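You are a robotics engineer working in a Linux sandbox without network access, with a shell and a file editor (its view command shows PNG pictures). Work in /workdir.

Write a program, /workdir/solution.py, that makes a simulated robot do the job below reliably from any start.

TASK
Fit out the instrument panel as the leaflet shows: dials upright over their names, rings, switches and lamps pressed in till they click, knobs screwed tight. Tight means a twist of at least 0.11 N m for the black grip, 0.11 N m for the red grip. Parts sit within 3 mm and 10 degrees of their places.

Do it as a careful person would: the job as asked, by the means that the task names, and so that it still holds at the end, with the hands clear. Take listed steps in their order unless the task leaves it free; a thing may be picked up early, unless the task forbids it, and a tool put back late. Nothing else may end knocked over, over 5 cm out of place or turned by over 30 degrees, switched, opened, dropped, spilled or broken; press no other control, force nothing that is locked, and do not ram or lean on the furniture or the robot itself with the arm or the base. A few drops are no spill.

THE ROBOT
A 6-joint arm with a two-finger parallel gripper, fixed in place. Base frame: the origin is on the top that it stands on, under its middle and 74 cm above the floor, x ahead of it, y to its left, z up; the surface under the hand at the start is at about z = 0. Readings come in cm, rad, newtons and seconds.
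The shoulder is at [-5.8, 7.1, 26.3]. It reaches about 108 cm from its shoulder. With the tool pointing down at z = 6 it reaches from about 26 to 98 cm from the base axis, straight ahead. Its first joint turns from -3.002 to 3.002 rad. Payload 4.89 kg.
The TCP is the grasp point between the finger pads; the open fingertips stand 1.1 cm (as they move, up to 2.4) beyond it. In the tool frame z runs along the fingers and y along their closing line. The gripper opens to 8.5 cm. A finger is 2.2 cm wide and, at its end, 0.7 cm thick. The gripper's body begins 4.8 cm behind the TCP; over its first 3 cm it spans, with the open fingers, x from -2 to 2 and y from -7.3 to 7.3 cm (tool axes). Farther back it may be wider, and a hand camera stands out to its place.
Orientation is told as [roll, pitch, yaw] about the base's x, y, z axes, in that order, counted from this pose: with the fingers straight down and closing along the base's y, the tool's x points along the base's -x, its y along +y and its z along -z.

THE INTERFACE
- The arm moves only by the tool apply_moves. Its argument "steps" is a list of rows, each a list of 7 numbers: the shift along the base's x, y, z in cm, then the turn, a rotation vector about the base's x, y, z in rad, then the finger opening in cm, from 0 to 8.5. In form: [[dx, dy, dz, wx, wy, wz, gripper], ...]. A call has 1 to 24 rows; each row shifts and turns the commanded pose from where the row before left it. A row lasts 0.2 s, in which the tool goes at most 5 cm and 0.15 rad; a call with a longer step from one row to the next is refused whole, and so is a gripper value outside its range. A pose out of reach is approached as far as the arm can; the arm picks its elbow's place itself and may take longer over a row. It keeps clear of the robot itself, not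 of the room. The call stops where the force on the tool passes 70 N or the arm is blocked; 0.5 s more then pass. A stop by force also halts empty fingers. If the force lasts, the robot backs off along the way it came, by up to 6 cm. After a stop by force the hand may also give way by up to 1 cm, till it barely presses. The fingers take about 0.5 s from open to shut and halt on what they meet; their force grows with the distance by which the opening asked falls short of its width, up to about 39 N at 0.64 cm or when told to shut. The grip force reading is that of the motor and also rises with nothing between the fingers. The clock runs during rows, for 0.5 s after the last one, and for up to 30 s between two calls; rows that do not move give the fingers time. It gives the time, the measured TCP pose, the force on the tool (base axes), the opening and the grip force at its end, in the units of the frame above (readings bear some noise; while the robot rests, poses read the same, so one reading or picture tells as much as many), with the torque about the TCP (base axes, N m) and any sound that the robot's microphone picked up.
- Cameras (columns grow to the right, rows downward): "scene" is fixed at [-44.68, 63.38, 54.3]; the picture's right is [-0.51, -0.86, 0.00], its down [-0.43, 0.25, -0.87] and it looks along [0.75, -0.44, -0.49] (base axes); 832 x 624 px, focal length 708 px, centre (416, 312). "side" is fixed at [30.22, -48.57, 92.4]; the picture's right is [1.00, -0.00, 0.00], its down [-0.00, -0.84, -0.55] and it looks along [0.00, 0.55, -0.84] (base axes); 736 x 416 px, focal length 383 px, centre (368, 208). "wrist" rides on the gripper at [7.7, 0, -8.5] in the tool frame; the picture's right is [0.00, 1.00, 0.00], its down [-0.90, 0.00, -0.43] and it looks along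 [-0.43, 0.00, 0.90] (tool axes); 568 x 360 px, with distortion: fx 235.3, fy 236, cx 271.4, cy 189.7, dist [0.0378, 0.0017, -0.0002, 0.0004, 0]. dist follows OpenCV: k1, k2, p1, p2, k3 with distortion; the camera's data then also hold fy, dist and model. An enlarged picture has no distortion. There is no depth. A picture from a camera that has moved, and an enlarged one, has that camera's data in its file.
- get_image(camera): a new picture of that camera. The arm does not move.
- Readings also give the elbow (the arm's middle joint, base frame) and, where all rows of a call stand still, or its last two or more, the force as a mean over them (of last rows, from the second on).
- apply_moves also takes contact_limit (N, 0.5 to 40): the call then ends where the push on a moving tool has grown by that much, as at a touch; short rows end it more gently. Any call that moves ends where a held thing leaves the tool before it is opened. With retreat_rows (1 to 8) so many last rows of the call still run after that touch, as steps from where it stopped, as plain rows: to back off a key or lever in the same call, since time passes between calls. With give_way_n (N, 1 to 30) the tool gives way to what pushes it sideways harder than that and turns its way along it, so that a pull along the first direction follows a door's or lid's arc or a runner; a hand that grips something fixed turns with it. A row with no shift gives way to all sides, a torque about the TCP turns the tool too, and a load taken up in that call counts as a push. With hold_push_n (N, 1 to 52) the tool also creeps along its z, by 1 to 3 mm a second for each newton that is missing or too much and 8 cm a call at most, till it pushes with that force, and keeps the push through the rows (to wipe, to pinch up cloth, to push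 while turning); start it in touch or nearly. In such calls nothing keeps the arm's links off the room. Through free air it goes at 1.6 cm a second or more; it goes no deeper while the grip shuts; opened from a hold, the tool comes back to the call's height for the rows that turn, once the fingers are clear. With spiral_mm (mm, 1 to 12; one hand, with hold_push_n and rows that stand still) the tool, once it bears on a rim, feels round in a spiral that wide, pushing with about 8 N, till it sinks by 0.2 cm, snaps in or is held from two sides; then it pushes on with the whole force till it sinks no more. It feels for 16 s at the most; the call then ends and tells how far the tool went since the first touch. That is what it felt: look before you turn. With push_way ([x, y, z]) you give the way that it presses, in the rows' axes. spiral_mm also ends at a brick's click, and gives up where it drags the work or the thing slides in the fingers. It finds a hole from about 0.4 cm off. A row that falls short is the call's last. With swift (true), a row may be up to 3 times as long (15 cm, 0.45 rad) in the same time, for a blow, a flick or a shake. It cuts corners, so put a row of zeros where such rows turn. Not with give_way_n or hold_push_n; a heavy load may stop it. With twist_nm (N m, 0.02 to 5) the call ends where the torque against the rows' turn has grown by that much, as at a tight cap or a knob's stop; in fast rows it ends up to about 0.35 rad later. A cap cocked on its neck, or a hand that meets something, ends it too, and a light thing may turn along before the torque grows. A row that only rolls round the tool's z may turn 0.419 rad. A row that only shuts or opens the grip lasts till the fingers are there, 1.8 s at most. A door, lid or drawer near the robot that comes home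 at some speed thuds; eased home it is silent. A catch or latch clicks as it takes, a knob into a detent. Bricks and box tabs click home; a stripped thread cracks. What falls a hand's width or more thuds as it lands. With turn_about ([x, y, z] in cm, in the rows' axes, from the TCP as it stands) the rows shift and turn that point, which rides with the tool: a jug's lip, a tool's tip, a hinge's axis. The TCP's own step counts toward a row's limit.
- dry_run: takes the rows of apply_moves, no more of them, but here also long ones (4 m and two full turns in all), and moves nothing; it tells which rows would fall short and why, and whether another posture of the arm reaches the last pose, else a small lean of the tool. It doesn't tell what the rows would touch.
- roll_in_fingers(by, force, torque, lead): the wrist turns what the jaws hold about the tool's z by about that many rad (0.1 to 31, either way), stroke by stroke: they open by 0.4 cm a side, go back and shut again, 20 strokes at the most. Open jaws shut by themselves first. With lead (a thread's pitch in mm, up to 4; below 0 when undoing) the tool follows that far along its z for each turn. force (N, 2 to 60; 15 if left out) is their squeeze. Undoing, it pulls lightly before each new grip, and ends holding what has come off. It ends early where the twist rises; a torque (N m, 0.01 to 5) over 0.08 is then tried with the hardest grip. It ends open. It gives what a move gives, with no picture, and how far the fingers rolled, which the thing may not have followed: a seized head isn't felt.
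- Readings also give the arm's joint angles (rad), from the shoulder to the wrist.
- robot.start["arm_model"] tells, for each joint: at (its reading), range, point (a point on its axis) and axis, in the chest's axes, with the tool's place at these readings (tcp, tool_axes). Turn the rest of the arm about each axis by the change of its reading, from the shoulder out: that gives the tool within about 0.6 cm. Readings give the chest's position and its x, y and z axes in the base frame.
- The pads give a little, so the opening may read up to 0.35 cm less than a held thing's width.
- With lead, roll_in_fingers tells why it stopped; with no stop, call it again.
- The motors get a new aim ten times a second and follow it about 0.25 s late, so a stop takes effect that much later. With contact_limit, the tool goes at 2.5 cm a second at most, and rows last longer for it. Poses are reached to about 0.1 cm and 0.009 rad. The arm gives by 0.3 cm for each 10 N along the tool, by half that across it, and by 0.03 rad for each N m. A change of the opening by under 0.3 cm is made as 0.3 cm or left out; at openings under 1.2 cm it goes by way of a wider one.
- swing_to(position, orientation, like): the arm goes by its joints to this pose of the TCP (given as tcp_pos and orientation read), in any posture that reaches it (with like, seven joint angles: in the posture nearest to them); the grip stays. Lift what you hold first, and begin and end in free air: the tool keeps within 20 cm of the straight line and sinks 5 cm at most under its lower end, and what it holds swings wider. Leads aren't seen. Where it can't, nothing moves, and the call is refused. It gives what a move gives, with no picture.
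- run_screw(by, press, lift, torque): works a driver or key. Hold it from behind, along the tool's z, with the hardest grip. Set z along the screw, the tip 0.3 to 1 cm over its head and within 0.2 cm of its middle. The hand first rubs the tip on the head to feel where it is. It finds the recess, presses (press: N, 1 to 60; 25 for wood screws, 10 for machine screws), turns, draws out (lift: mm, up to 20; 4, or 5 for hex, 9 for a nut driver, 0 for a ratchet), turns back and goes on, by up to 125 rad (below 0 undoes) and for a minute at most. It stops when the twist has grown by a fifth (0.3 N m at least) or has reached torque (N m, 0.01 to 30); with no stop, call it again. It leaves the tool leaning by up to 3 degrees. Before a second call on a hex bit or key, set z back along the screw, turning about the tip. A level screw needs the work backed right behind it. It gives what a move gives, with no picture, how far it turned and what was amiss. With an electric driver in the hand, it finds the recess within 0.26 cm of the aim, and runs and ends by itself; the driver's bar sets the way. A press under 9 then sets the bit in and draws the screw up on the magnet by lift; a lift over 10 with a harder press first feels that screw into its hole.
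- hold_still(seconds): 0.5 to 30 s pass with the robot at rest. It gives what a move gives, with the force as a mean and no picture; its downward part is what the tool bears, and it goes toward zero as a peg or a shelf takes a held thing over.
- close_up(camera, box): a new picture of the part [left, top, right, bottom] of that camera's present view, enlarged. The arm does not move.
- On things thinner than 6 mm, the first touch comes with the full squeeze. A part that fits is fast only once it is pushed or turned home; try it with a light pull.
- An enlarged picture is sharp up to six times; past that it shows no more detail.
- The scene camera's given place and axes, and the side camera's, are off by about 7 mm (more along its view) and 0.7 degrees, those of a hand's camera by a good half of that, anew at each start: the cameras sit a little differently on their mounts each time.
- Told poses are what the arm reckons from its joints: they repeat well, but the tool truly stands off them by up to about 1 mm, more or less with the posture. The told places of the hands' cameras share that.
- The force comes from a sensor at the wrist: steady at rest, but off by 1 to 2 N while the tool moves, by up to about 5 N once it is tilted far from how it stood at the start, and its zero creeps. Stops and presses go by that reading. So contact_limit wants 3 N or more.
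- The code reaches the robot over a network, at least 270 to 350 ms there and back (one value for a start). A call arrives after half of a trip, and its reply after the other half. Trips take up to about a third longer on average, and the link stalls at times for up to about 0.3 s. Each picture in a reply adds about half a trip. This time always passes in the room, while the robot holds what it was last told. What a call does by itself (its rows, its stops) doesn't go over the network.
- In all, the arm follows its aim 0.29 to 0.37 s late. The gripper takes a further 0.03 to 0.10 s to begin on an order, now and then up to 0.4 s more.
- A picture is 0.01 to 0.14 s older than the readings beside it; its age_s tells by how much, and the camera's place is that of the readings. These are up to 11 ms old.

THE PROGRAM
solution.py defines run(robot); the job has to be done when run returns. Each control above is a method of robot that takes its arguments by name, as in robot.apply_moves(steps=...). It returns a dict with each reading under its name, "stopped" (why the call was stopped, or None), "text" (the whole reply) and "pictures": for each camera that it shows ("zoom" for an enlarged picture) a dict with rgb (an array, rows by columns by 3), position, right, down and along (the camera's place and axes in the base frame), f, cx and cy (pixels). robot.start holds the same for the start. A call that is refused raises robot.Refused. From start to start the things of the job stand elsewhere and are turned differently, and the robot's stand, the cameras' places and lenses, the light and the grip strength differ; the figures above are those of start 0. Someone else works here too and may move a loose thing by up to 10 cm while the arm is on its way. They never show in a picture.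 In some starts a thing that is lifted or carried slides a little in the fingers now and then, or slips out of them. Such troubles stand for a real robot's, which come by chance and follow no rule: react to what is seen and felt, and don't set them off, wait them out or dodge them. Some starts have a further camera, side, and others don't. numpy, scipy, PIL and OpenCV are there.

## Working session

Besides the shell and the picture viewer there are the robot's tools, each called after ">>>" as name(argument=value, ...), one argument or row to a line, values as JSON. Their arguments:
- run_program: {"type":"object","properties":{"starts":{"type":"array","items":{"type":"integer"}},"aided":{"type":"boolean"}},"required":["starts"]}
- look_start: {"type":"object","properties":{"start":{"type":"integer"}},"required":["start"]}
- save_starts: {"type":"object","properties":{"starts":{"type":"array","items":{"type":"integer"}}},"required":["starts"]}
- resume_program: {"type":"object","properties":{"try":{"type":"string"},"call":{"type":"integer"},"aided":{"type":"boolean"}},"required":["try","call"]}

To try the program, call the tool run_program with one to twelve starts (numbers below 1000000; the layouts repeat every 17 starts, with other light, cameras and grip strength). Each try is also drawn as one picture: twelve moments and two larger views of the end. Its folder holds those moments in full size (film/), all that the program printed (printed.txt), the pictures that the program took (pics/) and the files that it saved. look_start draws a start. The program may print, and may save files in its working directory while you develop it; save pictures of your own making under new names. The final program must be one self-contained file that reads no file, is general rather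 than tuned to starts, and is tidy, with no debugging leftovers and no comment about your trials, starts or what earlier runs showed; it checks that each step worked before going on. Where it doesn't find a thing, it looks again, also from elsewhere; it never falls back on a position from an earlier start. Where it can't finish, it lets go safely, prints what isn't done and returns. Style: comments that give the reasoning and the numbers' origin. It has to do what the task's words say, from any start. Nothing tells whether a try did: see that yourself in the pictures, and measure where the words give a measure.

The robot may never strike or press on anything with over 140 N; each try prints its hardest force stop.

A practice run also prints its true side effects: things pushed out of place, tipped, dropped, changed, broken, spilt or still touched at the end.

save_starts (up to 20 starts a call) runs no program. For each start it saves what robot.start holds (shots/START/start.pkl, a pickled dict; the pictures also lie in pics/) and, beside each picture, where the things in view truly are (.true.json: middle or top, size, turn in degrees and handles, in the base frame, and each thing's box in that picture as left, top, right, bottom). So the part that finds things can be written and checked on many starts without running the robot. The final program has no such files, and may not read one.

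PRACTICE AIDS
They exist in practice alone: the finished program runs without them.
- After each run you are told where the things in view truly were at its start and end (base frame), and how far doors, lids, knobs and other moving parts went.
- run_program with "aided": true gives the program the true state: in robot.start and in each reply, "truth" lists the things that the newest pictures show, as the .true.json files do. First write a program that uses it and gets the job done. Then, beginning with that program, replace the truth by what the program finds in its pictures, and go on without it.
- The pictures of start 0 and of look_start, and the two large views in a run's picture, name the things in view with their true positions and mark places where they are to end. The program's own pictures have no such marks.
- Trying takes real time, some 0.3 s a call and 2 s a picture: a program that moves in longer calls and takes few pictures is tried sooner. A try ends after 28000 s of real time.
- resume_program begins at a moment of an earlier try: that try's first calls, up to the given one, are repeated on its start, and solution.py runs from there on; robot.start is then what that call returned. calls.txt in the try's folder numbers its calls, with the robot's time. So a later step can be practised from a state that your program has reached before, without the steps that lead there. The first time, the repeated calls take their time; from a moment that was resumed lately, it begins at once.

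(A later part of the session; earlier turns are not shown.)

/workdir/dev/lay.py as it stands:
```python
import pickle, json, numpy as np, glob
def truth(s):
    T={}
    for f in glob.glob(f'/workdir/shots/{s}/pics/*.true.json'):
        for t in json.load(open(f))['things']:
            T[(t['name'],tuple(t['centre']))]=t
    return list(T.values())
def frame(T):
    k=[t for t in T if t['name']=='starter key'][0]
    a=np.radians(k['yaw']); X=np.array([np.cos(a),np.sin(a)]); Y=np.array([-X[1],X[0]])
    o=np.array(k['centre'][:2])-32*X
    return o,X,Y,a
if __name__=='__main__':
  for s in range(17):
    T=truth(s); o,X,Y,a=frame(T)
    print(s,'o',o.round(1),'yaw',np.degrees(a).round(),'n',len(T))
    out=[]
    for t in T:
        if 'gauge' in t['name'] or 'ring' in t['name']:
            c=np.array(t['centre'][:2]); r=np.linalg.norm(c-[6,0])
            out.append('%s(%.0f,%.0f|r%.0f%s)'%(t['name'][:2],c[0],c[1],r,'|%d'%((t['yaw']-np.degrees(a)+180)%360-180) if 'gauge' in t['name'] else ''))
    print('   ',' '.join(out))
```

```bash
cd /workdir && cat src/60_fitter.py dev/devlog.py dev/run.py dev/fake.py build.sh
```

```text
# ---------------------------------------------------------------------------------------------
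# Fetching and fitting
# ---------------------------------------------------------------------------------------------

# How each kind of part is handled, measured from pictures and by touch:
#   width  the jaws' opening on it       tips   the fingertips' height when it is picked up
#   stem   its lowest point then         rise   how much higher it stands in its seat
#   entry  how far it goes down into or onto its seat (a knob: before it is turned)
Handling = namedtuple("Handling", "width tips stem rise entry")
HANDLING = {
    "gauge": Handling(4.80, 2.36, 0.0, 1.8, 2.1),
    "ring": Handling(5.54, 0.40, 0.0, 4.0, 1.3),
    "toggle": Handling(1.68, 2.20, 0.6, 1.9, 1.4),
    "lens": Handling(1.75, 2.50, 0.8, 1.9, 1.2),
    "key": Handling(0.59, 2.80, 0.6, 2.3, 1.4),
    "knob": Handling(2.60, 0.30, 0.0, 6.3, 0.6),
}
# What clicks in is pressed from above: the opening that puts the fingertips on the ring's band,
# either side of the lever or together on the dome, and the height of that surface when home.
PRESSES = {"ring": (4.2, 5.62), "toggle": (1.25, 4.8), "lens": (0.0, 5.7)}
KEYED = ("gauge", "toggle", "key")      # these must keep their turn
ALL_ROUND = np.arange(24) * np.pi / 12
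SWING_COST = 1.0
Way = namedtuple("Way", "cost pose back posture gap")


def measure(view, part, white, rise=0.0):
    """Fits one expected part, standing `rise` higher than at first."""
    if part.kind == "gauge":
        return fit_gauge(view, part.xy, GAUGE_FACE + rise, reach=0.7)
    if part.kind == "ring":
        return fit_ring(view, part.xy, RING_TOP + rise)
    return fit_outline(view, part, white, turns=(-0.15, 0.0, 0.15), rise=rise)


def grasp_pose(part, heading, lean=0.0):
    """The pose whose fingertips are at the part's height for them.  A leaning finger has a corner
    lowest, and bears best with that corner near the part's middle."""
    how = HANDLING[part.kind]
    R = Pose((0, 0, 0), heading, lean).R
    reach = tip_reach(how.width)
    p = at_height(part.xy, 0.0) - R @ [-1.1 * np.clip(lean / 0.8, -1, 1), 0, reach]
    p[2] = how.tips + reach * np.cos(lean) + 1.1 * abs(np.sin(lean))
    return Pose(p, heading, lean)


def carried(grasp, part, xy, turn, rise=0.0):
    """The tool's pose that takes a part, gripped at `grasp`, to another place and turn."""
    return Pose(at_height(xy + turn2(turn) @ (grasp.p[:2] - part.xy), grasp.p[2] + rise), grasp.heading + turn, grasp.lean)


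class Fitter:
    def __init__(self, robot):
        self.arm = Arm(robot)
        self.kin, self.mover = self.arm.kin, Mover(self.arm)
        self.bench = Bench(self.arm, self.mover)
        self.held = None        # the part in the hand, as it stood when it was gripped
        self.grasp = None       # the tool's pose then

    # --- Choosing ways -------------------------------------------------------------------------

    def ways(self, pose, gaps, solids, height, slanted=False):
        """The ways to come down to a pose from `height` above it, in either posture; `slanted` lets a
        leaning hand come along its fingers.  The cost counts the joints' travel, and things that
        stand within 0.8 cm beside the fingers."""
        up, back = np.array([0.0, 0.0, 1.0]), -pose.R[:, 2]
        for posture in (USUAL, FLIPPED):
            joints = self.kin.allows(pose, posture, 0.03)
            if joints is None:
                continue
            for straight in (height, 2.0, 0.5) if slanted and pose.lean else (height,):
                path = [pose.shifted(straight * up), pose.shifted(straight * up + (height - straight) / back[2] * back)]
                if (all(self.kin.allows(step, posture, 0.03) is not None for step in path)
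                        and clearance(self.mover.skin(between(pose, path[0], 4) + between(*path, 4), OPEN), self.mover.solids) > 0.8):
                    break
            else:
                continue
            moving = SWING_COST if posture != self.arm.posture else 0.08 * abs(joints - self.arm.reading["joint angles"]).max()
            for choice, gap in enumerate(gaps):
                skin = hand_points(gap) @ pose.R.T + pose.p
                if clearance(skin, solids) > 0.05 and skin[:, 2].min() > 0.1:
                    room = np.array([solid.distance(skin + 0.6 * up).min() for solid in solids])
                    yield Way(moving + 0.5 * choice + 4 * (np.maximum(0.8 - room, 0) ** 2).sum(), pose, path, posture, gap)

    def around_seat(self, seat, but=None):
        return [solid for solid in self.bench.obstacles(but) if -0.3 < solid.distance(at_height(seat, 4.0)) < 22]

    def ways_to_seat(self, part, grasp, seat):
        """The ways to bring a part, gripped at `grasp`, to its seat.  Only an upright hand turns a knob."""
        if part.kind == "knob" and grasp.lean:
            return []
        how, solids = HANDLING[part.kind], self.around_seat(seat, part)
        turns = [self.bench.panel.angle - part.angle] if part.kind in KEYED else ALL_ROUND - grasp.heading
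        return [way for turn in turns for way in self.ways(carried(grasp, part, seat, turn, how.rise),
                                                           [how.width + 0.9], solids, how.entry + 1.2)]

    def ways_to_pick(self, part, seat):
        """The ways to pick a part up, with the cost of getting it into its seat.  The hand leans only
        where an upright one doesn't get at it: close to the arm's base, or at the end of its reach."""
        how = HANDLING[part.kind]
        solids = [solid for solid in self.bench.obstacles(but=part) if solid.distance(part.middle) < 22]
        headings = {"toggle": part.angle + np.array([0.5, -0.5]) * np.pi,
                    "key": part.angle + np.array([0, 1]) * np.pi}.get(part.kind, ALL_ROUND)
        gaps, found, onward = [how.width + 1.3, how.width + 0.7], [], {}
        for lean in (0.0, 0.2, -0.2, 0.35, -0.35, 0.5, -0.5, 0.65, 0.8, 0.95):
            extra = 4 + 3 * abs(lean) if lean else 0.0
            if found and min(way.cost for way in found) < extra + 1:
                break
            for heading in headings:
                for way in self.ways(grasp_pose(part, heading, lean), gaps, solids, OVER_ALL + 0.3 - how.tips, True):
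                    key = (heading * (part.kind in KEYED), lean)
                    if key not in onward:
                        onward[key] = self.ways_to_seat(part, way.pose, seat)
                    # A swing of the wrist with the part in hand counts double, setting it down on the way triple.
                    later = [to.cost + SWING_COST * (2 * (to.posture != way.posture) - (to.posture != self.arm.posture))
                             for to in onward[key]] + [3 * SWING_COST] * (lean != 0 and part.kind not in ON_RACKS)
                    if later:
                        found.append(way._replace(cost=way.cost + extra + min(later)))
        return found

    # --- Picking up ----------------------------------------------------------------------------

    def close_look(self, part, rise=0.0):
        around = at_height(level_grid(part.xy, part.radius + 1.0, part.radius + 1.0), part.middle[2] + rise)
        return measure(self.arm.look(around), part, self.bench.white, rise)

    def holds(self, part):
        return abs(self.arm.width - HANDLING[part.kind].width) < 0.3

    def pick(self, name, seat):
        """Picks up a part of this name.  Things may have been moved since they were last seen, so
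        the grip is aimed by pictures from right above, and planned anew if they differ."""
        near, tried = None, []
        for _ in range(8):
            if not self.bench.search([name], near):
                raise Trouble("it was not found")
            parts = self.bench.named(name)
            if name not in ("bezel ring", "toggle"):
                parts = [max(parts, key=lambda part: part.score)]
            options = sorted(((way.cost + 3 * (part.score < SURE[part.kind])
                               + sum(2.0 for pose in tried if np.linalg.norm(pose.p - way.pose.p) < 2
                                     and abs(wrap(pose.heading - way.pose.heading)) < 0.8), part, way)
                              for part in parts for way in self.ways_to_pick(part, seat)), key=lambda option: option[0])
            part, way = next(((part, way) for _, part, way in options[:25]
                              if self.mover.reach(way.back[-1], way.posture, OPEN)), (None, None))
            if part is None:
                raise Trouble("there is no way to grip it")
            tried.append(way.pose)
            near = part.xy
            self.bench.look()
            seen = self.close_look(part)
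            self.bench.parts = [other for other in self.bench.parts if np.linalg.norm(other.xy - part.xy) > 2 or other.kind != part.kind]
            if seen.score < 0.85 * SURE[seen.kind]:
                continue
            self.bench.parts.append(seen)
            aimed = grasp_pose(seen, way.pose.heading + (seen.angle - part.angle) * (seen.kind in ("toggle", "key")), way.pose.lean)
            skin = hand_points(way.gap) @ aimed.R.T + aimed.p
            if seen.name == name and clearance(skin, self.bench.obstacles(but=seen)) > 0:
                if self.grip(seen, aimed, way):
                    return
        raise Trouble("it could not be gripped")

    def grip(self, part, pose, way):
        arm = self.arm
        path = [Pose(step.p + pose.p - way.pose.p, pose.heading, pose.lean) for step in way.back]
        arm.go(path[1], gap=way.gap, rest=2)
        # Down to the height of the tallest loose part at speed, then feeling for anything in the way.
        if pose.lean:
            down = arm.go(path[0], pose, step=0.5, contact_limit=7)
        else:
            down = (arm.go(pose.at(pose.p[2] + 5.1 - HANDLING[part.kind].tips), rest=0)
                    and arm.go(pose, step=0.5, contact_limit=7))
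        if down:
            arm.settle(pose)
            arm.jaws(0.0)
        if not down or not self.holds(part):
            arm.jaws(way.gap)
            arm.go(*path)
            return False
        self.bench.parts.remove(part)
        self.held, self.grasp = part, Pose(arm.p, pose.heading, pose.lean)
        self.in_hand = self.close_look(part)
        stem = at_height(part.xy, HANDLING[part.kind].stem)
        self.mover.load = (np.r_[part.points, [stem]] - pose.p) @ pose.R
        if not arm.go(pose.shifted([0, 0, min(2.0, path[0].p[2] - pose.p[2])]), step=0.6, rest=0) or not arm.go(*path):
            raise Trouble("it was lost in lifting")
        return True

    def let_go(self, gap):
        self.arm.jaws(gap)
        self.held, self.mover.load = None, np.zeros((0, 3))

    def set_down(self):
        """Puts the held part on a free spot of the bench that an upright hand reaches."""
        part, grasp, arm = self.held, self.grasp, self.arm
        solids = self.bench.obstacles()
        spots = self.bench.panel.to_base(level_grid((0, -8), (46, 14), 2.0).reshape(-1, 2))
        room = np.min([solid.distance(at_height(spots, 1.0)) for solid in solids], axis=0) - part.radius
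        radii = np.linalg.norm(spots - self.kin.shoulder[:2], axis=1)
        costs = np.linalg.norm(spots - arm.p[:2], axis=1) + 10 * np.maximum(5 - room, 0) + 100 * (abs(radii - 56) > 24)
        gap = HANDLING[part.kind].width + 1.0
        for spot in spots[np.argsort(costs)[:12]]:
            ways = [way for turn in ALL_ROUND for way in self.ways(carried(grasp, part, spot, turn), [gap], solids, OVER_ALL + 0.3)]
            for way in sorted(ways, key=lambda way: way.cost)[:3]:
                if not self.mover.reach(way.back[-1], way.posture):
                    continue
                arm.go(way.back[0], way.pose.shifted([0, 0, 5.0]), rest=0)
                arm.go(way.pose.shifted([0, 0, -0.3]), step=0.4, contact_limit=5, rest=0)
                if arm.p[2] < way.pose.p[2] + 0.9:
                    self.let_go(gap)
                    self.bench.parts.append(Part(part.name, spot, part.angle + way.pose.heading - grasp.heading, part.score))
                arm.go(*way.back)
                if self.held is None:
                    return
        raise Trouble("there is no place to set it down")

    # --- Fitting -------------------------------------------------------------------------------

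    def seat(self, seat):
        """Carries the held part over its seat and lowers it in; returns the way that was taken."""
        part, arm = self.held, self.arm
        how = HANDLING[part.kind]
        ways = sorted(self.ways_to_seat(part, self.grasp, seat), key=lambda way: way.cost)
        way = next((way for way in ways[:12] if self.mover.reach(way.back[-1], way.posture)), None)
        if way is None:
            raise Trouble("its seat is out of reach")
        if not self.holds(part):
            raise Trouble("it was lost on the way")
        turn = way.pose.heading - self.grasp.heading
        was = turn2(turn) @ (self.in_hand.xy - self.grasp.p[:2])
        seen = self.close_look(Part(part.name, arm.p[:2] + was, part.angle + turn), arm.p[2] - self.grasp.p[2])
        slid = seen.xy - arm.p[:2] - was
        print("  in hand", part.name, "score %.2f %.2f" % (self.in_hand.score, seen.score), "at grip", (turn2(-self.grasp.heading) @ (self.in_hand.xy - self.grasp.p[:2])).round(2),
              "slid", (turn2(-way.pose.heading) @ slid).round(2), "turn %.1f" % np.degrees(wrap(seen.angle - turn - self.in_hand.angle)))
        pose = way.pose
        arm.settle(pose.shifted([0, 0, how.entry + 0.4]))
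        before = arm.p
        arm.go(arm.pose.at(pose.p[2] - 0.2), step=0.25, contact_limit=5, rest=0)
        if arm.p[2] > pose.p[2] + min(0.5, how.entry / 2):
            arm.rows(arm.still(3), hold_push_n=10, spiral_mm=4, push_way=[0, 0, -1])
        print("  seated %.2f" % (arm.p[2] - pose.p[2]), "moved", (arm.p - before)[:2].round(2), "off", (arm.p - pose.p)[:2].round(2))
        if arm.p[2] > pose.p[2] + min(0.5, how.entry / 2):
            arm.go(arm.pose.at(way.back[-1].p[2]))
            raise Trouble("it did not go into its seat")
        return way

    def ease(self):
        """Takes a push off the tool, down to about 3 N, so that nothing jumps when the jaws open."""
        if self.arm.force[2] > 4:
            self.arm.go(self.arm.pose.shifted([0, 0, 0.03 * (self.arm.force[2] - 3)]))

    def clicked(self):
        return re.search(r"heard:.*(snap|click)", self.arm.heard) is not None

    def press(self, kind, seat):
        """Presses a seated part from above, harder and harder, till it clicks."""
        arm = self.arm
        gap, top = PRESSES[kind]
        # A toggle's head leaves room beside its lever only along its long side.
        headings = self.bench.panel.angle + np.array([0, np.pi]) if kind == "toggle" else arm.pose.heading + ALL_ROUND
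        ways = sorted((way for heading in headings for way in self.ways(Pose(at_height(seat, top + tip_reach(gap)), heading),
                                                                        [gap], self.around_seat(seat), 3.5)), key=lambda way: way.cost)
        pose = next((way.pose for way in ways if self.mover.reach(way.back[-1], way.posture, gap)), None)
        if pose is None:
            raise Trouble("there is no way to press it")
        if abs(arm.width - gap) > 0.3:
            arm.jaws(gap)
        arm.settle(pose.shifted([0, 0, 0.8]))
        arm.go(arm.pose.at(pose.p[2] - 0.3), step=0.2, contact_limit=5, rest=0)
        for force in (22, 36, 50):
            if not self.clicked():
                arm.rows(arm.still(6), hold_push_n=force)
                print("  pressed", force, "%.2f" % (arm.p[2] - pose.p[2]), self.clicked())
        self.rise(pose.p[2] + 2.6)
        if not self.clicked():
            raise Trouble("it did not click")

    def rise(self, z):
        """Straight up.  Fingers that pressed on something may be told that they have lost it."""
        for _ in range(3):
            if self.arm.go(self.arm.pose.at(z)):
                return
        raise Trouble("the hand cannot rise")

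    def screw(self, way):
        """Turns a knob down its M6 stud (pitch 1 mm) to twice the twist asked for."""
        arm, rolled, start = self.arm, 0.0, self.arm.p[2]
        for _ in range(3):
            reply = arm.call("roll_in_fingers", by=24, force=15, torque=0.22, lead=1.0)
            arm.resync()
            arm.gap = arm.width
            rolled += float(re.search(r"fingers rolled: ([-\d.]+)", reply["text"]).group(1))
            if "stopped:" in reply["text"]:
                break
        self.held, self.mover.load = None, np.zeros((0, 3))
        print("  rolled %.1f sank %.2f" % (rolled, start - arm.p[2]), "rose to the torque" in reply["text"])
        self.rise(start + 3.0)
        if "rose to the torque" not in reply["text"]:
            raise Trouble("it did not get tight")

    def fit(self, name, seat):
        self.pick(name, seat)
        while not self.ways_to_seat(self.held, self.grasp, seat):
            self.set_down()
            self.pick(name, seat)
        part, arm = self.held, self.arm
        how = HANDLING[part.kind]
        arm.heard = ""
        way = self.seat(seat)
        if part.kind == "knob":
            self.screw(way)
        else:
            if part.kind in PRESSES and not self.clicked() and not way.pose.lean:
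                arm.rows(arm.still(6), hold_push_n=16)
                print("  pushed %.2f" % (arm.p[2] - way.pose.p[2]), self.clicked(), "off", (arm.p - way.pose.p)[:2].round(2))
            self.ease()
            self.let_go(way.gap)
            self.rise(OVER_ALL + 1.5)
            if part.kind in PRESSES and not self.clicked():
                self.press(part.kind, seat)
        self.bench.fitted.append(post(seat, part.radius, 0.0, part.points[:, 2].max() + how.rise))


def steps():
    """The leaflet's steps in their order: which part goes where on the panel."""
    return ([(name + " gauge", seat) for name, seat in DIAL_SEATS.items()]
            + [("bezel ring", seat) for seat in DIAL_SEATS.values()]
            + [("toggle", seat) for seat in SLOTS]
            + [(name + " lens", seat) for name, seat in LAMP_SEATS.items()]
            + [(name + " knob", seat) for name, seat in STUDS.items()]
            + [("starter key", (0.0, 0.0))])


def work(robot):
    fitter = Fitter(robot)
    bench = fitter.bench
    bench.find_panel()
    bench.search([name for name, _ in steps()])
    print("parts", len(bench.parts), "t", fitter.arm.reading["time_s"])
    for name, seat in steps():
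        print(name, fitter.arm.reading["time_s"], fitter.arm.posture)
        fitter.fit(name, bench.panel.to_base(seat))
    bench.go_over_panel((0, 0), 20, 0.0)
    fitter.arm.jaws(OPEN)
    fitter.arm.look(at_height(bench.panel.to_base(PANEL_OUTLINE), PANEL_TOP))


import pickle, sys, time
LOG=[]; OUT=[]
_print=print
def say(*a):
    OUT.append(' '.join(str(x) for x in a))
def print(*a):
    say(*a); _print(*a)
_call=Arm.call
def call(self,name,**k):
    r=_call(self,name,**k)
    o={a:b for a,b in k.items() if a not in ('steps','position','orientation','like')}
    f=sys._getframe(1); st=[]
    while f and len(st)<2:
        if f.f_code.co_name not in ('rows','go','call','<genexpr>','<lambda>'): st.append(f.f_code.co_name)
        f=f.f_back
    say('#%d'%CALLS[0],name[:5],'/'.join(st),'t',r['time_s'],'p',r['tcp_pos'],'o',r['orientation'],'F',r.get('mean force',r['contact_force']),'T',r['ft_torque'],'gap',r['finger_gap'],r['gripper_force'],o or '')
    std=('time_s','tcp_pos','orientation','contact_force','ft_torque','finger_gap','gripper_force','joint','elbow','chest','mean force','stops so far')
    for l in r['text'].split('\n'):
        if not l.startswith(std): say('    >>',l.replace("; the commanded pose now lies on the row's line, as far along as the tool got",''))
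    return r
Arm.call=call
CALLS=[0]
_look=Arm.look
def look(self,around=None,tag=None):
    truth={}
    for n in ('get_image','close_up'):
        pass
    v=_look(self,around)
    tag=tag or sys._getframe(1).f_code.co_name
    LOG.append(dict(pic=v.picture,err=self.camera_error.copy(),tool_p=v.tool_p,tool_R=v.tool_R,gap=v.gap,truth=LAST[0].get('truth'),tag=tag,t=LAST[0].get('time_s')))
    say('   [pic %d %s]'%(len(LOG)-1,tag))
    return v
Arm.look=look
LAST=[{}]; EXTRA={}
class Spy:
    def __init__(s,r): s._r=r; s.start=r.start; s.Refused=r.Refused
    def __getattr__(s,n):
        f=getattr(s._r,n)
        def g(**k):
            CALLS[0]+=1; r=f(**k); LAST[0]=r; return r
        return g
def save():
    pickle.dump(LOG,open('log.pkl','wb')); pickle.dump(EXTRA,open('extra.pkl','wb')); open('trace.txt','w').write('\n'.join(OUT)+'\n')
def scene_zoom(arm,P,half,tag='',cam='scene'):
    v=View(arm.robot.start['pictures'][cam]); uv=v.project(P); h=half*v.f[0]/np.linalg.norm(P-v.c)
    b=np.clip([uv[0]-h*1.33,uv[1]-h,uv[0]+h*1.33,uv[1]+h],0,[*v.size,*v.size])
    try: r=arm.robot.close_up(camera=cam,box=[int(x) for x in b])
    except arm.robot.Refused as e: say('no zoom',e); return
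    LOG.append(dict(pic=r['pictures']['zoom'],tag='scene '+tag,tool_p=arm.p,tool_R=arm.R,err=None,truth=r.get('truth')))
    say('   [pic %d scene %s]'%(len(LOG)-1,tag))


_fp=Bench.find_panel
def fp(self):
    _fp(self); EXTRA['panel']=(self.panel.origin,self.panel.angle); EXTRA['white']=self.white
Bench.find_panel=fp
def print(*a): say('==',*a); SHORT.append(' '.join(str(x) for x in a))
SHORT=[]
def run(robot):
    try: work(Spy(robot))
    finally:
        save(); open('short.txt','w').write('\n'.join(SHORT)+'\n')
# kinematic stand-in to exercise the planners offline
from prod import *
from lay import truth, frame
class Fake:
    class Refused(Exception): pass
    def __init__(s,n):
        s.start=pickle.load(open(f'/workdir/shots/{n}/start.pkl','rb')); s.K=Kinematics(s.start)
        s.p=np.array(s.start['tcp_pos'],float); s.R=tool_axes(s.start['orientation']); s.post=1; s.gap=8.5; s.t=0; s.width=0; s.swings=0
    def reply(s):
        pose=Pose(s.p,np.arctan2(-s.R[0,1],s.R[1,1]),np.arctan2(s.R[2,0],-s.R[2,2])); q=s.K.joints(pose,s.post)
        return {'tcp_pos':s.p.tolist(),'orientation':Rotation.from_matrix(s.R@FINGERS_DOWN).as_euler('xyz').tolist(),'contact_force':[0,0,0],'finger_gap':max(s.gap,s.width),'joint angles':list(q if q is not None else [0,0,0,1,0,s.post,0]),'stopped':None,'text':'heard: snap','time_s':round(s.t,1)}
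    def apply_moves(s,steps,**k):
        assert len(steps)<=24
        for r in steps:
            assert np.linalg.norm(r[:3])<=5 and np.linalg.norm(r[3:6])<=.15,r
            s.p=s.p+r[:3]; s.R=Rotation.from_rotvec(r[3:6]).as_matrix()@s.R; s.gap=r[6]; s.t+=.2
        s.t+=1; return s.reply()
    def dry_run(s,steps): return {'text':'every row is in reach'}
    def swing_to(s,position,orientation,like):
        s.p=np.array(position); s.R=tool_axes(orientation); s.post=1 if like[5]>0 else -1; s.t+=3; s.swings+=1/3; return s.reply()
    def roll_in_fingers(s,**k):
        r=s.reply(); r['text']='fingers rolled: 30\nstopped: rose to the torque'; s.width=0; s.gap=3.8; return s.reply()|{'text':r['text']}
def trial(n,shuffle=None):
    R=Fake(n); F=Fitter(R); B=F.bench; T=truth(n); o,X,Y,a=frame(T); P=Panel(o-10*Y,a)
    F.arm.go(F.arm.pose.at(38)); B.set_panel(P); B.board=prism(P.to_base(PANEL_OUTLINE),0,PANEL_TOP); B.plan_survey()
    B.parts=[Part(t['name'],t['centre'][:2],np.radians(t['yaw']),1) for t in T]+[Part('red knob',P.to_base((-41.5,8)),0,1),Part('black knob',P.to_base((40.6,9)),0,1)]
    B.racks=[block(P.to_base((x,10)),a,(6.8,1.55),0,2) for x in (-32,32)]
    if shuffle: shuffle(B)
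    B.look=lambda:None
    def cl(part,rise=0): R.width=HANDLING[part.kind].width; return Part(part.name,part.xy,part.angle,1)
    F.close_look=cl; out=[]
    g=F.grip
    def grip(part,pose,way): out.append('%s%s%s(%.1f)'%(part.kind[0],'F' if way.posture<0 else '','~%.2f'%pose.lean if pose.lean else '',way.cost)); return g(part,pose,way)
    F.grip=grip; st=F.seat
    def seat(x):
        p0=F.arm.posture; w=st(x)
        if w.posture!=p0: out.append('SW')
        return w
    F.seat=seat
    for name,s in steps():
        try: F.fit(name,P.to_base(s))
        except Trouble as e: out.append('!!%s: %s'%(name,e)); F.let_go(8); F.arm.go(F.arm.pose.at(13))
    return 'swings %d t %d '%(round(R.swings),R.t)+' '.join(out)
if __name__=='__main__':
    import time,builtins
    pr=builtins.print; builtins.print=lambda *a,**k:None
    for n in (map(int,sys.argv[1].split(',')) if len(sys.argv)>1 else range(17)):
        t=time.time(); r=trial(n); pr(n,'%.0fs'%(time.time()-t),r)
#!/bin/sh
cd /workdir; cat src/*.py dev/devlog.py dev/run.py > solution.py; python3 -c "import solution"
```

```bash
cd /workdir && nproc && ./build.sh && git add -A src dev build.sh >/dev/null 2>&1; git commit -qm "pipeline draft" ; (for l in 0,1,2 4,5,7 10,11 12,14,15; do python3 dev/fake.py $l > /tmp/fake_$l.txt 2>&1 & done; wait; cat /tmp/fake_*.txt)
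```

```text
2
0 21s swings 3 t 532 g(0.2) gF(1.0) gF(0.1) gF(0.1) gF(0.2) rF(0.1) rF(0.1) rF(0.2) rF(0.1) rF(0.1) tF(1.2) tF(1.1) tF(0.3) lF(0.1) lF(0.1) k(3.0) SW kF(0.1) kF(0.2)
1 19s swings 5 t 530 g(0.2) gF(1.0) gF(0.1) gF(0.1) gF(0.2) rF(0.1) rF(0.1) rF(0.2) rF(0.2) rF~0.35(5.1) tF(1.3) tF(1.3) t(3.2) SW lF(0.1) lF(0.1) kF(0.1) k(3.1) SW kF(0.2)
2 22s swings 3 t 512 g(0.2) g(0.2) gF(1.0) gF(0.1) gF(0.2) rF(0.1) rF(0.1) rF(0.1) rF(0.1) rF(0.1) tF(0.9) tF(1.1) tF(0.3) lF(0.1) lF(0.1) k(3.0) SW kF(0.1) kF(0.2)
10 51s swings 2 t 520 g(0.1) g(0.0) g(0.1) g~0.20(4.8) g(0.1) r(0.1) r(0.1) rF(1.0) !!bezel ring: its seat is out of reach rF(0.1) rF(0.1) t(2.1) t(1.4) t~0.35(5.8) l(0.1) l(0.1) k(0.1) k~-0.35(8.2) k(0.1) k(0.1)
11 15s swings 2 t 528 g(0.2) g(0.1) g(0.1) g~-0.20(4.8) g(0.1) r(0.1) r(0.1) r(0.1) r(0.1) rF(1.0) t(2.1) t(1.4) t~0.35(5.8) l(0.1) l(0.1) k(0.1) k~-0.35(8.2) k(0.1) k(0.1)
12 22s swings 5 t 574 g(0.2) gF~0.20(5.6) gF(0.1) gF(0.1) gF(0.1) rF(0.1) rF(0.1) rF(0.2) rF(0.1) r(1.0) tF(1.8) tF(1.4) tF(0.6) lF(0.1) lF(0.1) k(3.0) SW kF(0.1) kF(0.2)
14 21s swings 2 t 494 g(0.1) g(0.1) g(0.1) g(0.1) g(0.1) r(0.1) r(0.2) rF(1.0) rF~0.20(4.7) rF~-0.35(5.3) t(2.1) t(1.3) t(0.3) l(0.1) l(0.1) k(0.1) k(0.1) k(0.2)
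15 21s swings 3 t 525 g(0.2) gF(1.0) gF(0.1) gF(0.1) gF(0.2) rF(0.1) rF(0.1) rF(0.2) rF(0.1) rF(0.1) tF(1.1) tF(1.1) tF(0.3) lF(0.1) lF(0.1) k(3.0) SW kF(0.1) kF(0.2)
4 22s swings 5 t 550 g(0.2) g(0.1) g(0.1) g(0.1) gF(1.0) rF(0.1) rF(0.1) rF(0.1) rF(0.1) rF~0.20(4.7) tF(1.5) tF(1.3) t(3.2) SW lF(0.1) lF(0.1) kF(0.1) k(3.1) SW kF(0.2)
5 19s swings 5 t 543 g(0.2) g(0.2) g(0.1) g(0.1) gF(1.0) rF(0.1) rF(0.1) rF(0.1) rF(0.1) rF~0.20(4.7) tF(1.4) tF(1.3) t(3.2) SW lF(0.1) lF(0.1) kF(0.1) k(3.1) SW kF(0.2)
7 22s swings 3 t 514 g(0.2) g(0.1) g(0.1) g(0.1) g(0.1) r(0.1) r(0.1) r(0.1) r(0.1) rF(1.0) tF(1.2) tF(1.1) tF(0.3) lF(0.1) lF(0.1) k(3.0) SW kF(0.1) kF(0.2)bash: git: command not found
```

>>> run_program(
  starts=[14,13,8],
  aided=true,
)

```text
start 14: the program ran to its end; ended at 1225 s after 517 calls; force stops 0; side effects: none; picture: runs/013_start14/film.png
truly, at the start (base frame, cm): fuel gauge middle [36.1, 49.9, 1.7], turned -67.0 degrees; speed gauge middle [14.2, 52.0, 1.7], turned -120.0 degrees; horizon gauge middle [22.2, 54.3, 1.7], turned -106.0 degrees; altitude gauge middle [35.5, 64.8, 1.7], turned -50.0 degrees; engine gauge middle [26.6, 63.5, 1.7], turned -123.0 degrees; starter key middle [43.5, -2.0, 2.6], turned -90.0 degrees; bezel ring middle [22.7, 8.0, 0.8], turned -71.0 degrees; bezel ring middle [17.4, -5.6, 0.8], turned -81.0 degrees; bezel ring middle [33.3, -18.1, 0.8], turned -91.0 degrees; bezel ring middle [36.7, 5.3, 0.8], turned -87.0 degrees; bezel ring middle [27.4, -5.0, 0.8], turned -81.0 degrees; toggle middle [43.5, 66.5, 2.6], turned -90.0 degrees; toggle middle [43.5, 62.0, 2.6], turned -90.0 degrees; toggle middle [43.5, 57.5, 2.6], turned -90.0 degrees; red lens middle [43.5, -6.5, 2.4],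 turned -90.0 degrees; green lens middle [43.5, 2.5, 2.4], turned -90.0 degrees
truly, at the end (base frame, cm): fuel gauge middle [33.7, 43.7, 3.5], turned -90.0 degrees; speed gauge middle [39.5, 37.8, 3.5], turned -90.0 degrees; horizon gauge middle [40.7, 30.1, 3.5], turned -90.0 degrees; altitude gauge middle [39.5, 22.2, 3.5], turned -89.0 degrees; engine gauge middle [33.7, 16.3, 3.5], turned -90.0 degrees; starter key middle [33.6, 30.0, 4.9], turned -90.0 degrees; bezel ring middle [39.5, 22.2, 4.8], turned -11.0 degrees; bezel ring middle [33.7, 16.3, 4.8], turned -80.0 degrees; bezel ring middle [39.5, 37.8, 4.8], turned 74.0 degrees; bezel ring middle [33.7, 43.7, 4.8], turned -72.0 degrees; bezel ring middle [40.7, 30.0, 4.8], turned 55.0 degrees; toggle middle [28.5, 34.5, 4.5], turned -90.0 degrees; toggle middle [28.5, 30.0, 4.5], turned -91.0 degrees; toggle middle [28.5, 25.5, 4.5], turned -90.0 degrees; red lens middle [33.5, 34.5, 4.3], turned -90.0 degrees; green lens middle [33.5, 25.5, 4.3], turned -75.0 degrees

start 13: the program crashed; ended at 487 s after 292 calls; force stops 0; side effects: none; picture: runs/013_start13/film.png
truly, at the start (base frame, cm): fuel gauge middle [33.8, 35.0, 1.7], turned -76.0 degrees; speed gauge middle [12.4, 32.3, 1.7], turned -88.0 degrees; horizon gauge middle [34.0, 46.1, 1.7], turned -85.0 degrees; altitude gauge middle [27.3, 53.5, 1.7], turned -26.0 degrees; engine gauge middle [20.3, 41.6, 1.7], turned -82.0 degrees; starter key middle [43.5, -22.0, 2.6], turned -90.0 degrees; bezel ring middle [17.2, -5.2, 0.8], turned -90.0 degrees; bezel ring middle [22.8, -14.2, 0.8], turned -70.0 degrees; bezel ring middle [19.4, -34.1, 0.8], turned -101.0 degrees; bezel ring middle [39.1, -9.9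, 0.8], turned -62.0 degrees; bezel ring middle [29.2, -26.5, 0.8], turned -66.0 degrees; toggle middle [43.5, 46.5, 2.6], turned -90.0 degrees; toggle middle [43.5, 42.0, 2.6], turned -90.0 degrees; toggle middle [43.5, 37.5, 2.6], turned -90.0 degrees; red lens middle [43.5, -26.5, 2.4], turned -90.0 degrees; green lens middle [43.5, -17.5, 2.4], turned -90.0 degrees
truly, at the end (base frame, cm): fuel gauge middle [33.7, 23.7, 3.5], turned -90.0 degrees; speed gauge middle [39.5, 17.7, 3.5], turned -90.0 degrees; horizon gauge middle [40.7, 10.0, 3.5], turned -90.0 degrees; altitude gauge middle [39.5, 2.2, 3.5], turned -90.0 degrees; engine gauge middle [33.7, -3.8, 3.5], turned -90.0 degrees; starter key middle [43.5, -22.0, 2.6], turned -90.0 degrees; bezel ring middle [17.2, -5.2, 0.8], turned -90.0 degrees; bezel ring middle [40.7, 10.0, 4.8], turned 50.0 degrees; bezel ring middle [39.5, 2.2, 4.8], turned -72.0 degrees; bezel ring middle [39.5, 17.8, 4.8], turned 28.0 degrees; bezel ring middle [33.7, 23.7, 4.8], turned 113.0 degrees; toggle middle [43.5, 46.5, 2.6], turned -90.0 degrees; toggle middle [43.5, 42.0, 2.6], turned -90.0 degrees; toggle middle [43.5, 37.5, 2.6], turned -90.0 degrees; red lens middle [43.5, -26.5, 2.4], turned -90.0 degrees; green lens middle [43.5, -17.5, 2.4], turned -90.0 degrees
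Traceback (most recent call last):
  File "solution.py", line 1574, in run
    try: work(Spy(robot))
         ~~~~^^^^^^^^^^^^
  File "solution.py", line 1509, in work
    fitter.fit(name, bench.panel.to_base(seat))
    ~~~~~~~~~~^^^^^^^^^^^^^^^^^^^^^^^^^^^^^^^^^
  File "solution.py", line 1469, in fit
    self.pick(name, seat)
    ~~~~~~~~~^^^^^^^^^^^^
  File "solution.py", line 1314, in pick
    raise Trouble("there is no way to grip it")
<run_path>.Trouble: there is no way to grip it

start 8: the program crashed; ended at 151 s after 80 calls; force stops 0; side effects: ip speed is still touched; picture: runs/013_start8/film.png
truly, at the start (base frame, cm): fuel gauge middle [14.4, 34.5, 1.7], turned 2.0 degrees; speed gauge middle [4.2, 18.8, 1.7], turned -105.0 degrees; horizon gauge middle [9.0, 26.5, 1.7], turned -36.0 degrees; altitude gauge middle [-12.1, 33.2, 1.7], turned 26.0 degrees; engine gauge middle [1.3, 35.0, 1.7], turned -65.0 degrees; starter key middle [60.5, 1.0, 2.6], turned -45.0 degrees; bezel ring middle [40.2, -8.5, 0.8], turned -65.0 degrees; bezel ring middle [45.8, -15.7, 0.8], turned -10.0 degrees; bezel ring middle [55.6, -22.1, 0.8], turned -64.0 degrees; bezel ring middle [49.6, 6.5, 0.8], turned -62.0 degrees; bezel ring middle [54.6, -10.1, 0.8], turned -41.0 degrees; toggle middle [12.0, 49.5, 2.6], turned -45.0 degrees; toggle middle [15.2, 46.3, 2.6], turned -45.0 degrees; toggle middle [18.4, 43.1, 2.6], turned -45.0 degrees; red lens middle [63.6, -2.1, 2.4], turned -45.0 degrees; green lens middle [57.3, 4.2, 2.4], turned -45.0 degrees
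truly, at the end (base frame, cm): fuel gauge middle [21.3, 26.4, 3.5], turned -44.0 degrees; speed gauge middle [4.2, 18.7, 8.2], turned -105.0 degrees; horizon gauge middle [9.0, 26.5, 1.7], turned -36.0 degrees; altitude gauge middle [-12.1, 33.2, 1.7], turned 26.0 degrees; engine gauge middle [1.3, 35.0, 1.7], turned -65.0 degrees; starter key middle [60.5, 1.0, 2.6], turned -45.0 degrees; bezel ring middle [40.2, -8.5, 0.8], turned -65.0 degrees; bezel ring middle [45.8, -15.7, 0.8], turned -10.0 degrees; bezel ring middle [55.6, -22.1, 0.8], turned -64.0 degrees; bezel ring middle [49.6, 6.5, 0.8], turned -62.0 degrees; bezel ring middle [54.6, -10.1, 0.8], turned -41.0 degrees; toggle middle [12.0, 49.5, 2.6], turned -45.0 degrees; toggle middle [15.2, 46.3, 2.6], turned -45.0 degrees; toggle middle [18.4, 43.1, 2.6], turned -45.0 degrees; red lens middle [63.6, -2.1, 2.4], turned -45.0 degrees; green lens middle [57.3, 4.2, 2.4], turned -45.0 degrees
Traceback (most recent call last):
  File "solution.py", line 1574, in run
    try: work(Spy(robot))
         ~~~~^^^^^^^^^^^^
  File "solution.py", line 1509, in work
    fitter.fit(name, bench.panel.to_base(seat))
    ~~~~~~~~~~^^^^^^^^^^^^^^^^^^^^^^^^^^^^^^^^^
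  File "solution.py", line 1469, in fit
    self.pick(name, seat)
    ~~~~~~~~~^^^^^^^^^^^^
  File "solution.py", line 1326, in pick
    if self.grip(seen, aimed, way):
       ~~~~~~~~~^^^^^^^^^^^^^^^^^^
  File "solution.py", line 1353, in grip
    raise Trouble("it was lost in lifting")
<run_path>.Trouble: it was lost in lifting
```

```bash
cd /workdir && mkdir -p bak && cp -r src bak/src_013 && cat runs/013_start14/short.txt; echo; cat runs/013_start13/short.txt; echo; cat runs/013_start8/short.txt; tail -30 runs/013_start8/trace.txt
```

```text
panel [33.4898715  30.06064342] 4.714809895776264 [ 0.26565045 -0.08855398 -0.16021966 -0.00556668 -0.00163598 -0.00089315] 0.9084132055378061 6
parts 19 t 119.5
fuel gauge 119.5 1
  in hand fuel gauge score 0.82 0.88 at grip [0.05 0.04] slid [-0.09 -0.04] turn 1.1
  seated -0.01 moved [-0.01  0.07] off [-0.02  0.04]
speed gauge 154.4 1
  in hand speed gauge score 0.91 0.91 at grip [0.02 0.11] slid [-0.03 -0.06] turn -0.1
  seated 0.03 moved [ 0.01 -0.09] off [ 0.03 -0.04]
horizon gauge 188.1 1
  in hand horizon gauge score 0.95 0.98 at grip [-0.04  0.03] slid [0.09 0.02] turn -0.4
  seated -0.01 moved [-0.03 -0.01] off [-0.01 -0.01]
altitude gauge 221.9 1
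  in hand altitude gauge score 0.61 0.84 at grip [-0.06  0.08] slid [ 0.06 -0.02] turn 143.5
  seated 0.03 moved [-0.01 -0.02] off [0.02 0.01]
engine gauge 257.2 1
  in hand engine gauge score 0.90 0.97 at grip [-0.04  0.02] slid [0.04 0.06] turn 0.2
  seated 0.00 moved [-0.04 -0.02] off [0.01 0.02]
bezel ring 293.5 1
  in hand bezel ring score 0.42 0.39 at grip [0.03 0.07] slid [ 0.1  -0.03] turn -15.0
  seated 0.11 moved [-0.01 -0.01] off [0.03 0.01]
  pushed 0.08 False off [0.04 0.05]
  pressed 22 0.05 True
bezel ring 348.1 1
  in hand bezel ring score 0.39 0.46 at grip [-0.01  0.04] slid [ 0.07 -0.04] turn -165.0
  seated 0.13 moved [0.01 0.01] off [-0.01  0.  ]
  pushed 0.11 False off [0.02 0.02]
  pressed 22 0.07 True
bezel ring 403.3 1
  in hand bezel ring score 0.37 0.46 at grip [0.07 0.08] slid [ 0.03 -0.05] turn -135.0
  seated 0.15 moved [0.01 0.  ] off [-0.02 -0.  ]
  pushed 0.12 False off [-0.01  0.01]
  pressed 22 0.06 True
bezel ring 465.0 -1
  in hand bezel ring score 0.30 0.49 at grip [-0.05  0.03] slid [-0.04  0.03] turn -60.0
  seated 0.15 moved [0.   0.03] off [-0.01  0.01]
  pressed 22 0.05 True
bezel ring 514.0 -1
  in hand bezel ring score 0.32 0.37 at grip [0.23 0.07] slid [-0.02  0.03] turn 0.0
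  seated 0.12 moved [-0.06 -0.02] off [-0.08 -0.03]
  pressed 22 0.05 True
toggle 559.3 -1
  in hand toggle score 0.75 0.52 at grip [-0.01  0.04] slid [ 0.82 -0.27] turn -16.0
  seated 0.10 moved [ 0.01 -0.02] off [-0.02  0.  ]
  pushed -0.03 True off [ 0.03 -0.01]
toggle 608.5 1
  in hand toggle score 0.76 0.65 at grip [0.01 0.06] slid [0.   0.02] turn 0.6
  seated 0.02 moved [0.03 0.  ] off [ 0.05 -0.05]
toggle 641.3 1
  in hand toggle score 0.75 0.66 at grip [0.03 0.08] slid [-0.04 -0.02] turn 0.0
  seated 0.15 moved [0.04 0.  ] off [ 0.07 -0.02]
  pushed 0.02 True off [ 0.03 -0.02]
red lens 675.7 1
  in hand red lens score 0.73 0.74 at grip [0.02 0.07] slid [0.02 0.01] turn 0.0
  seated 0.13 moved [-0.01 -0.01] off [0.02 0.03]
  pushed 0.02 True off [0.02 0.05]
green lens 714.5 1
  in hand green lens score 0.63 0.67 at grip [0.04 0.06] slid [0.09 0.01] turn 0.0
  seated 0.15 moved [-0.04 -0.02] off [-0.06 -0.04]
  pushed 0.01 True off [-0.04 -0.03]
black knob 751.6 1
  in hand black knob score 0.74 0.87 at grip [0.02 0.08] slid [-0.02 -0.01] turn 0.0
  seated -0.03 moved [-0.03  0.  ] off [0.02 0.02]
  rolled 37.5 sank 0.71 True
red knob 975.5 1
  in hand red knob score 0.76 0.79 at grip [-0.06  0.06] slid [ 0.02 -0.01] turn -0.0
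  seated -0.03 moved [-0.1  -0.21] off [-0.13 -0.21]
  rolled 37.5 sank 0.48 True
starter key 1189.4 1
  in hand starter key score 0.00 0.00 at grip [0.43 0.04] slid [-0.41  0.02] turn 1.1
  seated -0.01 moved [0.01 0.02] off [0.01 0.  ]

panel [33.51315467  9.99480792] 4.713187797134846 [ 0.07928818  0.03343589  0.34509567  0.00100026 -0.00438159 -0.00426797] 0.9105206073752712 6
parts 18 t 57.7
fuel gauge 57.7 1
  in hand fuel gauge score 0.90 0.92 at grip [-0.06  0.  ] slid [0.09 0.02] turn -0.4
  seated 0.03 moved [-0.03  0.01] off [0.03 0.03]
speed gauge 102.1 1
  in hand speed gauge score 0.86 0.87 at grip [-0.09  0.01] slid [0.09 0.03] turn 0.5
  seated -0.02 moved [-0.07  0.05] off [-0.03 -0.01]
horizon gauge 136.6 1
  in hand horizon gauge score 0.95 0.94 at grip [-0.04 -0.01] slid [0.04 0.02] turn 0.6
  seated 0.00 moved [ 0.07 -0.02] off [ 0.05 -0.03]
altitude gauge 166.1 1
  in hand altitude gauge score 0.68 0.74 at grip [-0.05  0.02] slid [0.04 0.03] turn 0.1
  seated 0.01 moved [-0.1  0. ] off [-0.04  0.03]
engine gauge 203.0 1
  in hand engine gauge score 0.89 0.93 at grip [0.05 0.05] slid [ 0.05 -0.04] turn -0.2
  seated 0.08 moved [0.02 0.02] off [0.02 0.01]
bezel ring 262.9 -1
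  in hand bezel ring score 0.47 0.47 at grip [0.03 0.02] slid [0.   0.04] turn -180.0
  seated 0.14 moved [0.02 0.  ] off [-0.01  0.03]
  pushed 0.12 False off [-0.01  0.02]
  pressed 22 0.05 True
bezel ring 317.5 -1
  in hand bezel ring score 0.49 0.43 at grip [0.03 0.01] slid [ 0.   -0.05] turn -90.0
  seated 0.16 moved [ 0.   -0.08] off [-0.01 -0.04]
  pushed 0.01 True off [-0.   -0.01]
bezel ring 355.4 -1
  in hand bezel ring score 0.43 0.45 at grip [-0.04  0.05] slid [0.04 0.02] turn -120.0
  seated 0.14 moved [0.01 0.  ] off [0.01 0.  ]
  pushed 0.11 False off [0.01 0.  ]
  pressed 22 0.16 False
  pressed 36 0.01 True
bezel ring 413.0 -1
  in hand bezel ring score 0.44 0.42 at grip [0.02 0.05] slid [ 0.06 -0.02] turn -30.0
  seated 0.10 moved [-0.06  0.06] off [-0.02  0.05]
  pushed 0.08 False off [-0.02  0.05]
  pressed 22 0.11 False
  pressed 36 0.02 True
bezel ring 470.0 -1

panel [30.74487827 16.58864942] 5.4978018126966335 [-0.08552267 -0.35727695  0.30165104  0.00395088 -0.00439287 -0.00539988] 0.9311875693673696 6
parts 18 t 73.9
fuel gauge 73.9 1
  in hand fuel gauge score 0.78 0.91 at grip [ 0.09 -0.04] slid [ 0. -0.] turn 0.7
  seated -0.01 moved [ 0.   -0.04] off [ 0.04 -0.03]
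speed gauge 113.2 1
#54 apply follow/reach t 101.4 p [21.2, 26.52, 9.59] o [-0.002, 0.002, -2.117] F [0.2, 0.3, 0.1] T [-0.04, 0.03, 0.01] gap 4.76 36.8 
   [pic 14 close_look]
==   in hand fuel gauge score 0.78 0.91 at grip [ 0.09 -0.04] slid [ 0. -0.] turn 0.7
#56 apply settle/seat t 103.5 p [21.16, 26.53, 8.77] o [-0.002, 0.002, -2.117] F [-0.3, 0.1, 0.0] T [-0.02, -0.03, 0.0] gap 4.76 36.6 
#57 apply settle/seat t 105.0 p [21.25, 26.47, 8.73] o [-0.002, 0.002, -2.117] F [-0.5, 0.1, 0.0] T [-0.02, -0.06, -0.01] gap 4.76 36.6 
#58 apply settle/seat t 106.5 p [21.25, 26.48, 8.73] o [-0.002, 0.002, -2.117] F [-0.4, 0.2, 0.0] T [-0.03, -0.03, -0.02] gap 4.76 36.3 
#59 apply seat/fit t 109.8 p [21.25, 26.44, 6.22] o [-0.002, 0.002, -2.117] F [-0.2, 0.1, -0.7] T [-0.02, -0.03, -0.02] gap 4.76 36.5 {'contact_limit': 5}
    >> stopped in row 11: the force on the tool changed by as much as was asked
==   seated -0.01 moved [ 0.   -0.04] off [ 0.04 -0.03]
#60 apply jaws/let_go t 111.7 p [21.26, 26.44, 6.21] o [-0.002, 0.002, -2.117] F [-0.27, 0.27, -0.29] T [-0.04, -0.04, 0.01] gap 5.72 0.1 
#61 apply rise/fit t 113.2 p [21.25, 26.43, 10.47] o [-0.002, 0.003, -2.117] F [-0.5, 0.3, 0.0] T [-0.04, -0.07, 0.0] gap 5.72 0.0 
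== speed gauge 113.2 1
#63 apply follow/swing t 119.6 p [24.27, 26.7, 16.61] o [0.005, 0.0, 0.921] F [-0.3, 0.5, 0.1] T [-0.07, -0.06, -0.01] gap 5.72 0.1 
#64 apply follow/swing t 122.7 p [25.4, 26.77, 18.86] o [0.005, -0.002, 2.11] F [-0.8, 0.7, 0.2] T [-0.09, -0.11, 0.01] gap 5.72 0.1 
#65 swing swing/reach t 125.2 p [7.31, 40.44, 29.57] o [1.274, 0.549, 0.833] F [1.5, -2.0, 0.9] T [-0.03, 0.02, -0.12] gap 5.72 0.0 
#66 swing swing/reach t 127.7 p [22.64, 49.22, 29.54] o [-1.271, 0.581, -2.914] F [0.2, -2.1, 2.7] T [-0.34, -0.04, 0.11] gap 5.72 0.0 
#67 swing swing/reach t 130.1 p [25.49, 26.69, 18.96] o [-0.005, -0.002, 2.108] F [-0.3, 0.6, 0.2] T [-0.09, -0.05, 0.01] gap 5.72 0.1 
#69 apply follow/reach t 132.9 p [4.46, 18.94, 11.56] o [0.002, 0.197, 1.316] F [0.5, 0.7, -0.1] T [-0.11, 0.06, -0.02] gap 8.53 0.0 
   [pic 15 look]
   [pic 16 close_look]
#72 apply grip/pick t 136.3 p [4.44, 18.84, 11.57] o [0.004, 0.197, 1.316] F [0.28, 1.0, 0.15] T [-0.18, 0.04, -0.03] gap 6.12 0.1 
#73 apply grip/pick t 140.7 p [4.42, 18.9, 4.54] o [0.004, 0.197, 1.316] F [-0.3, 0.6, -0.2] T [-0.1, -0.02, -0.01] gap 6.12 0.1 {'contact_limit': 7}
#74 apply settle/grip t 142.2 p [4.26, 18.88, 4.56] o [0.004, 0.197, 1.316] F [0.2, 0.9, 0.0] T [-0.14, 0.03, -0.03] gap 6.12 0.1 
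#75 apply settle/grip t 143.6 p [4.21, 18.79, 4.55] o [0.004, 0.197, 1.316] F [0.2, 0.9, -0.1] T [-0.14, 0.03, -0.03] gap 6.12 0.1 
#76 apply settle/grip t 145.0 p [4.26, 18.86, 4.56] o [0.004, 0.197, 1.316] F [-0.3, 1.1, -0.1] T [-0.17, -0.05, -0.01] gap 6.12 0.1 
#77 apply jaws/grip t 146.9 p [4.26, 18.87, 4.58] o [0.004, 0.197, 1.316] F [-0.12, 0.92, 0.13] T [-0.1, 0.0, -0.03] gap 4.8 36.7 
   [pic 17 close_look]
#79 apply grip/pick t 149.3 p [4.27, 18.84, 6.56] o [0.004, 0.197, 1.316] F [0.3, 0.7, -1.1] T [-0.11, 0.06, -0.03] gap 4.8 36.6 
#80 apply grip/pick t 150.8 p [4.21, 18.82, 11.04] o [0.004, 0.197, 1.316] F [-0.3, 0.8, -0.8] T [-0.11, -0.04, -0.03] gap 4.8 36.6 
    >> out of reach, approached as far as the arm can: row 2 (row 2: the arm would meet the robot's body; short by 0.5 cm and 0.0 rad)
```

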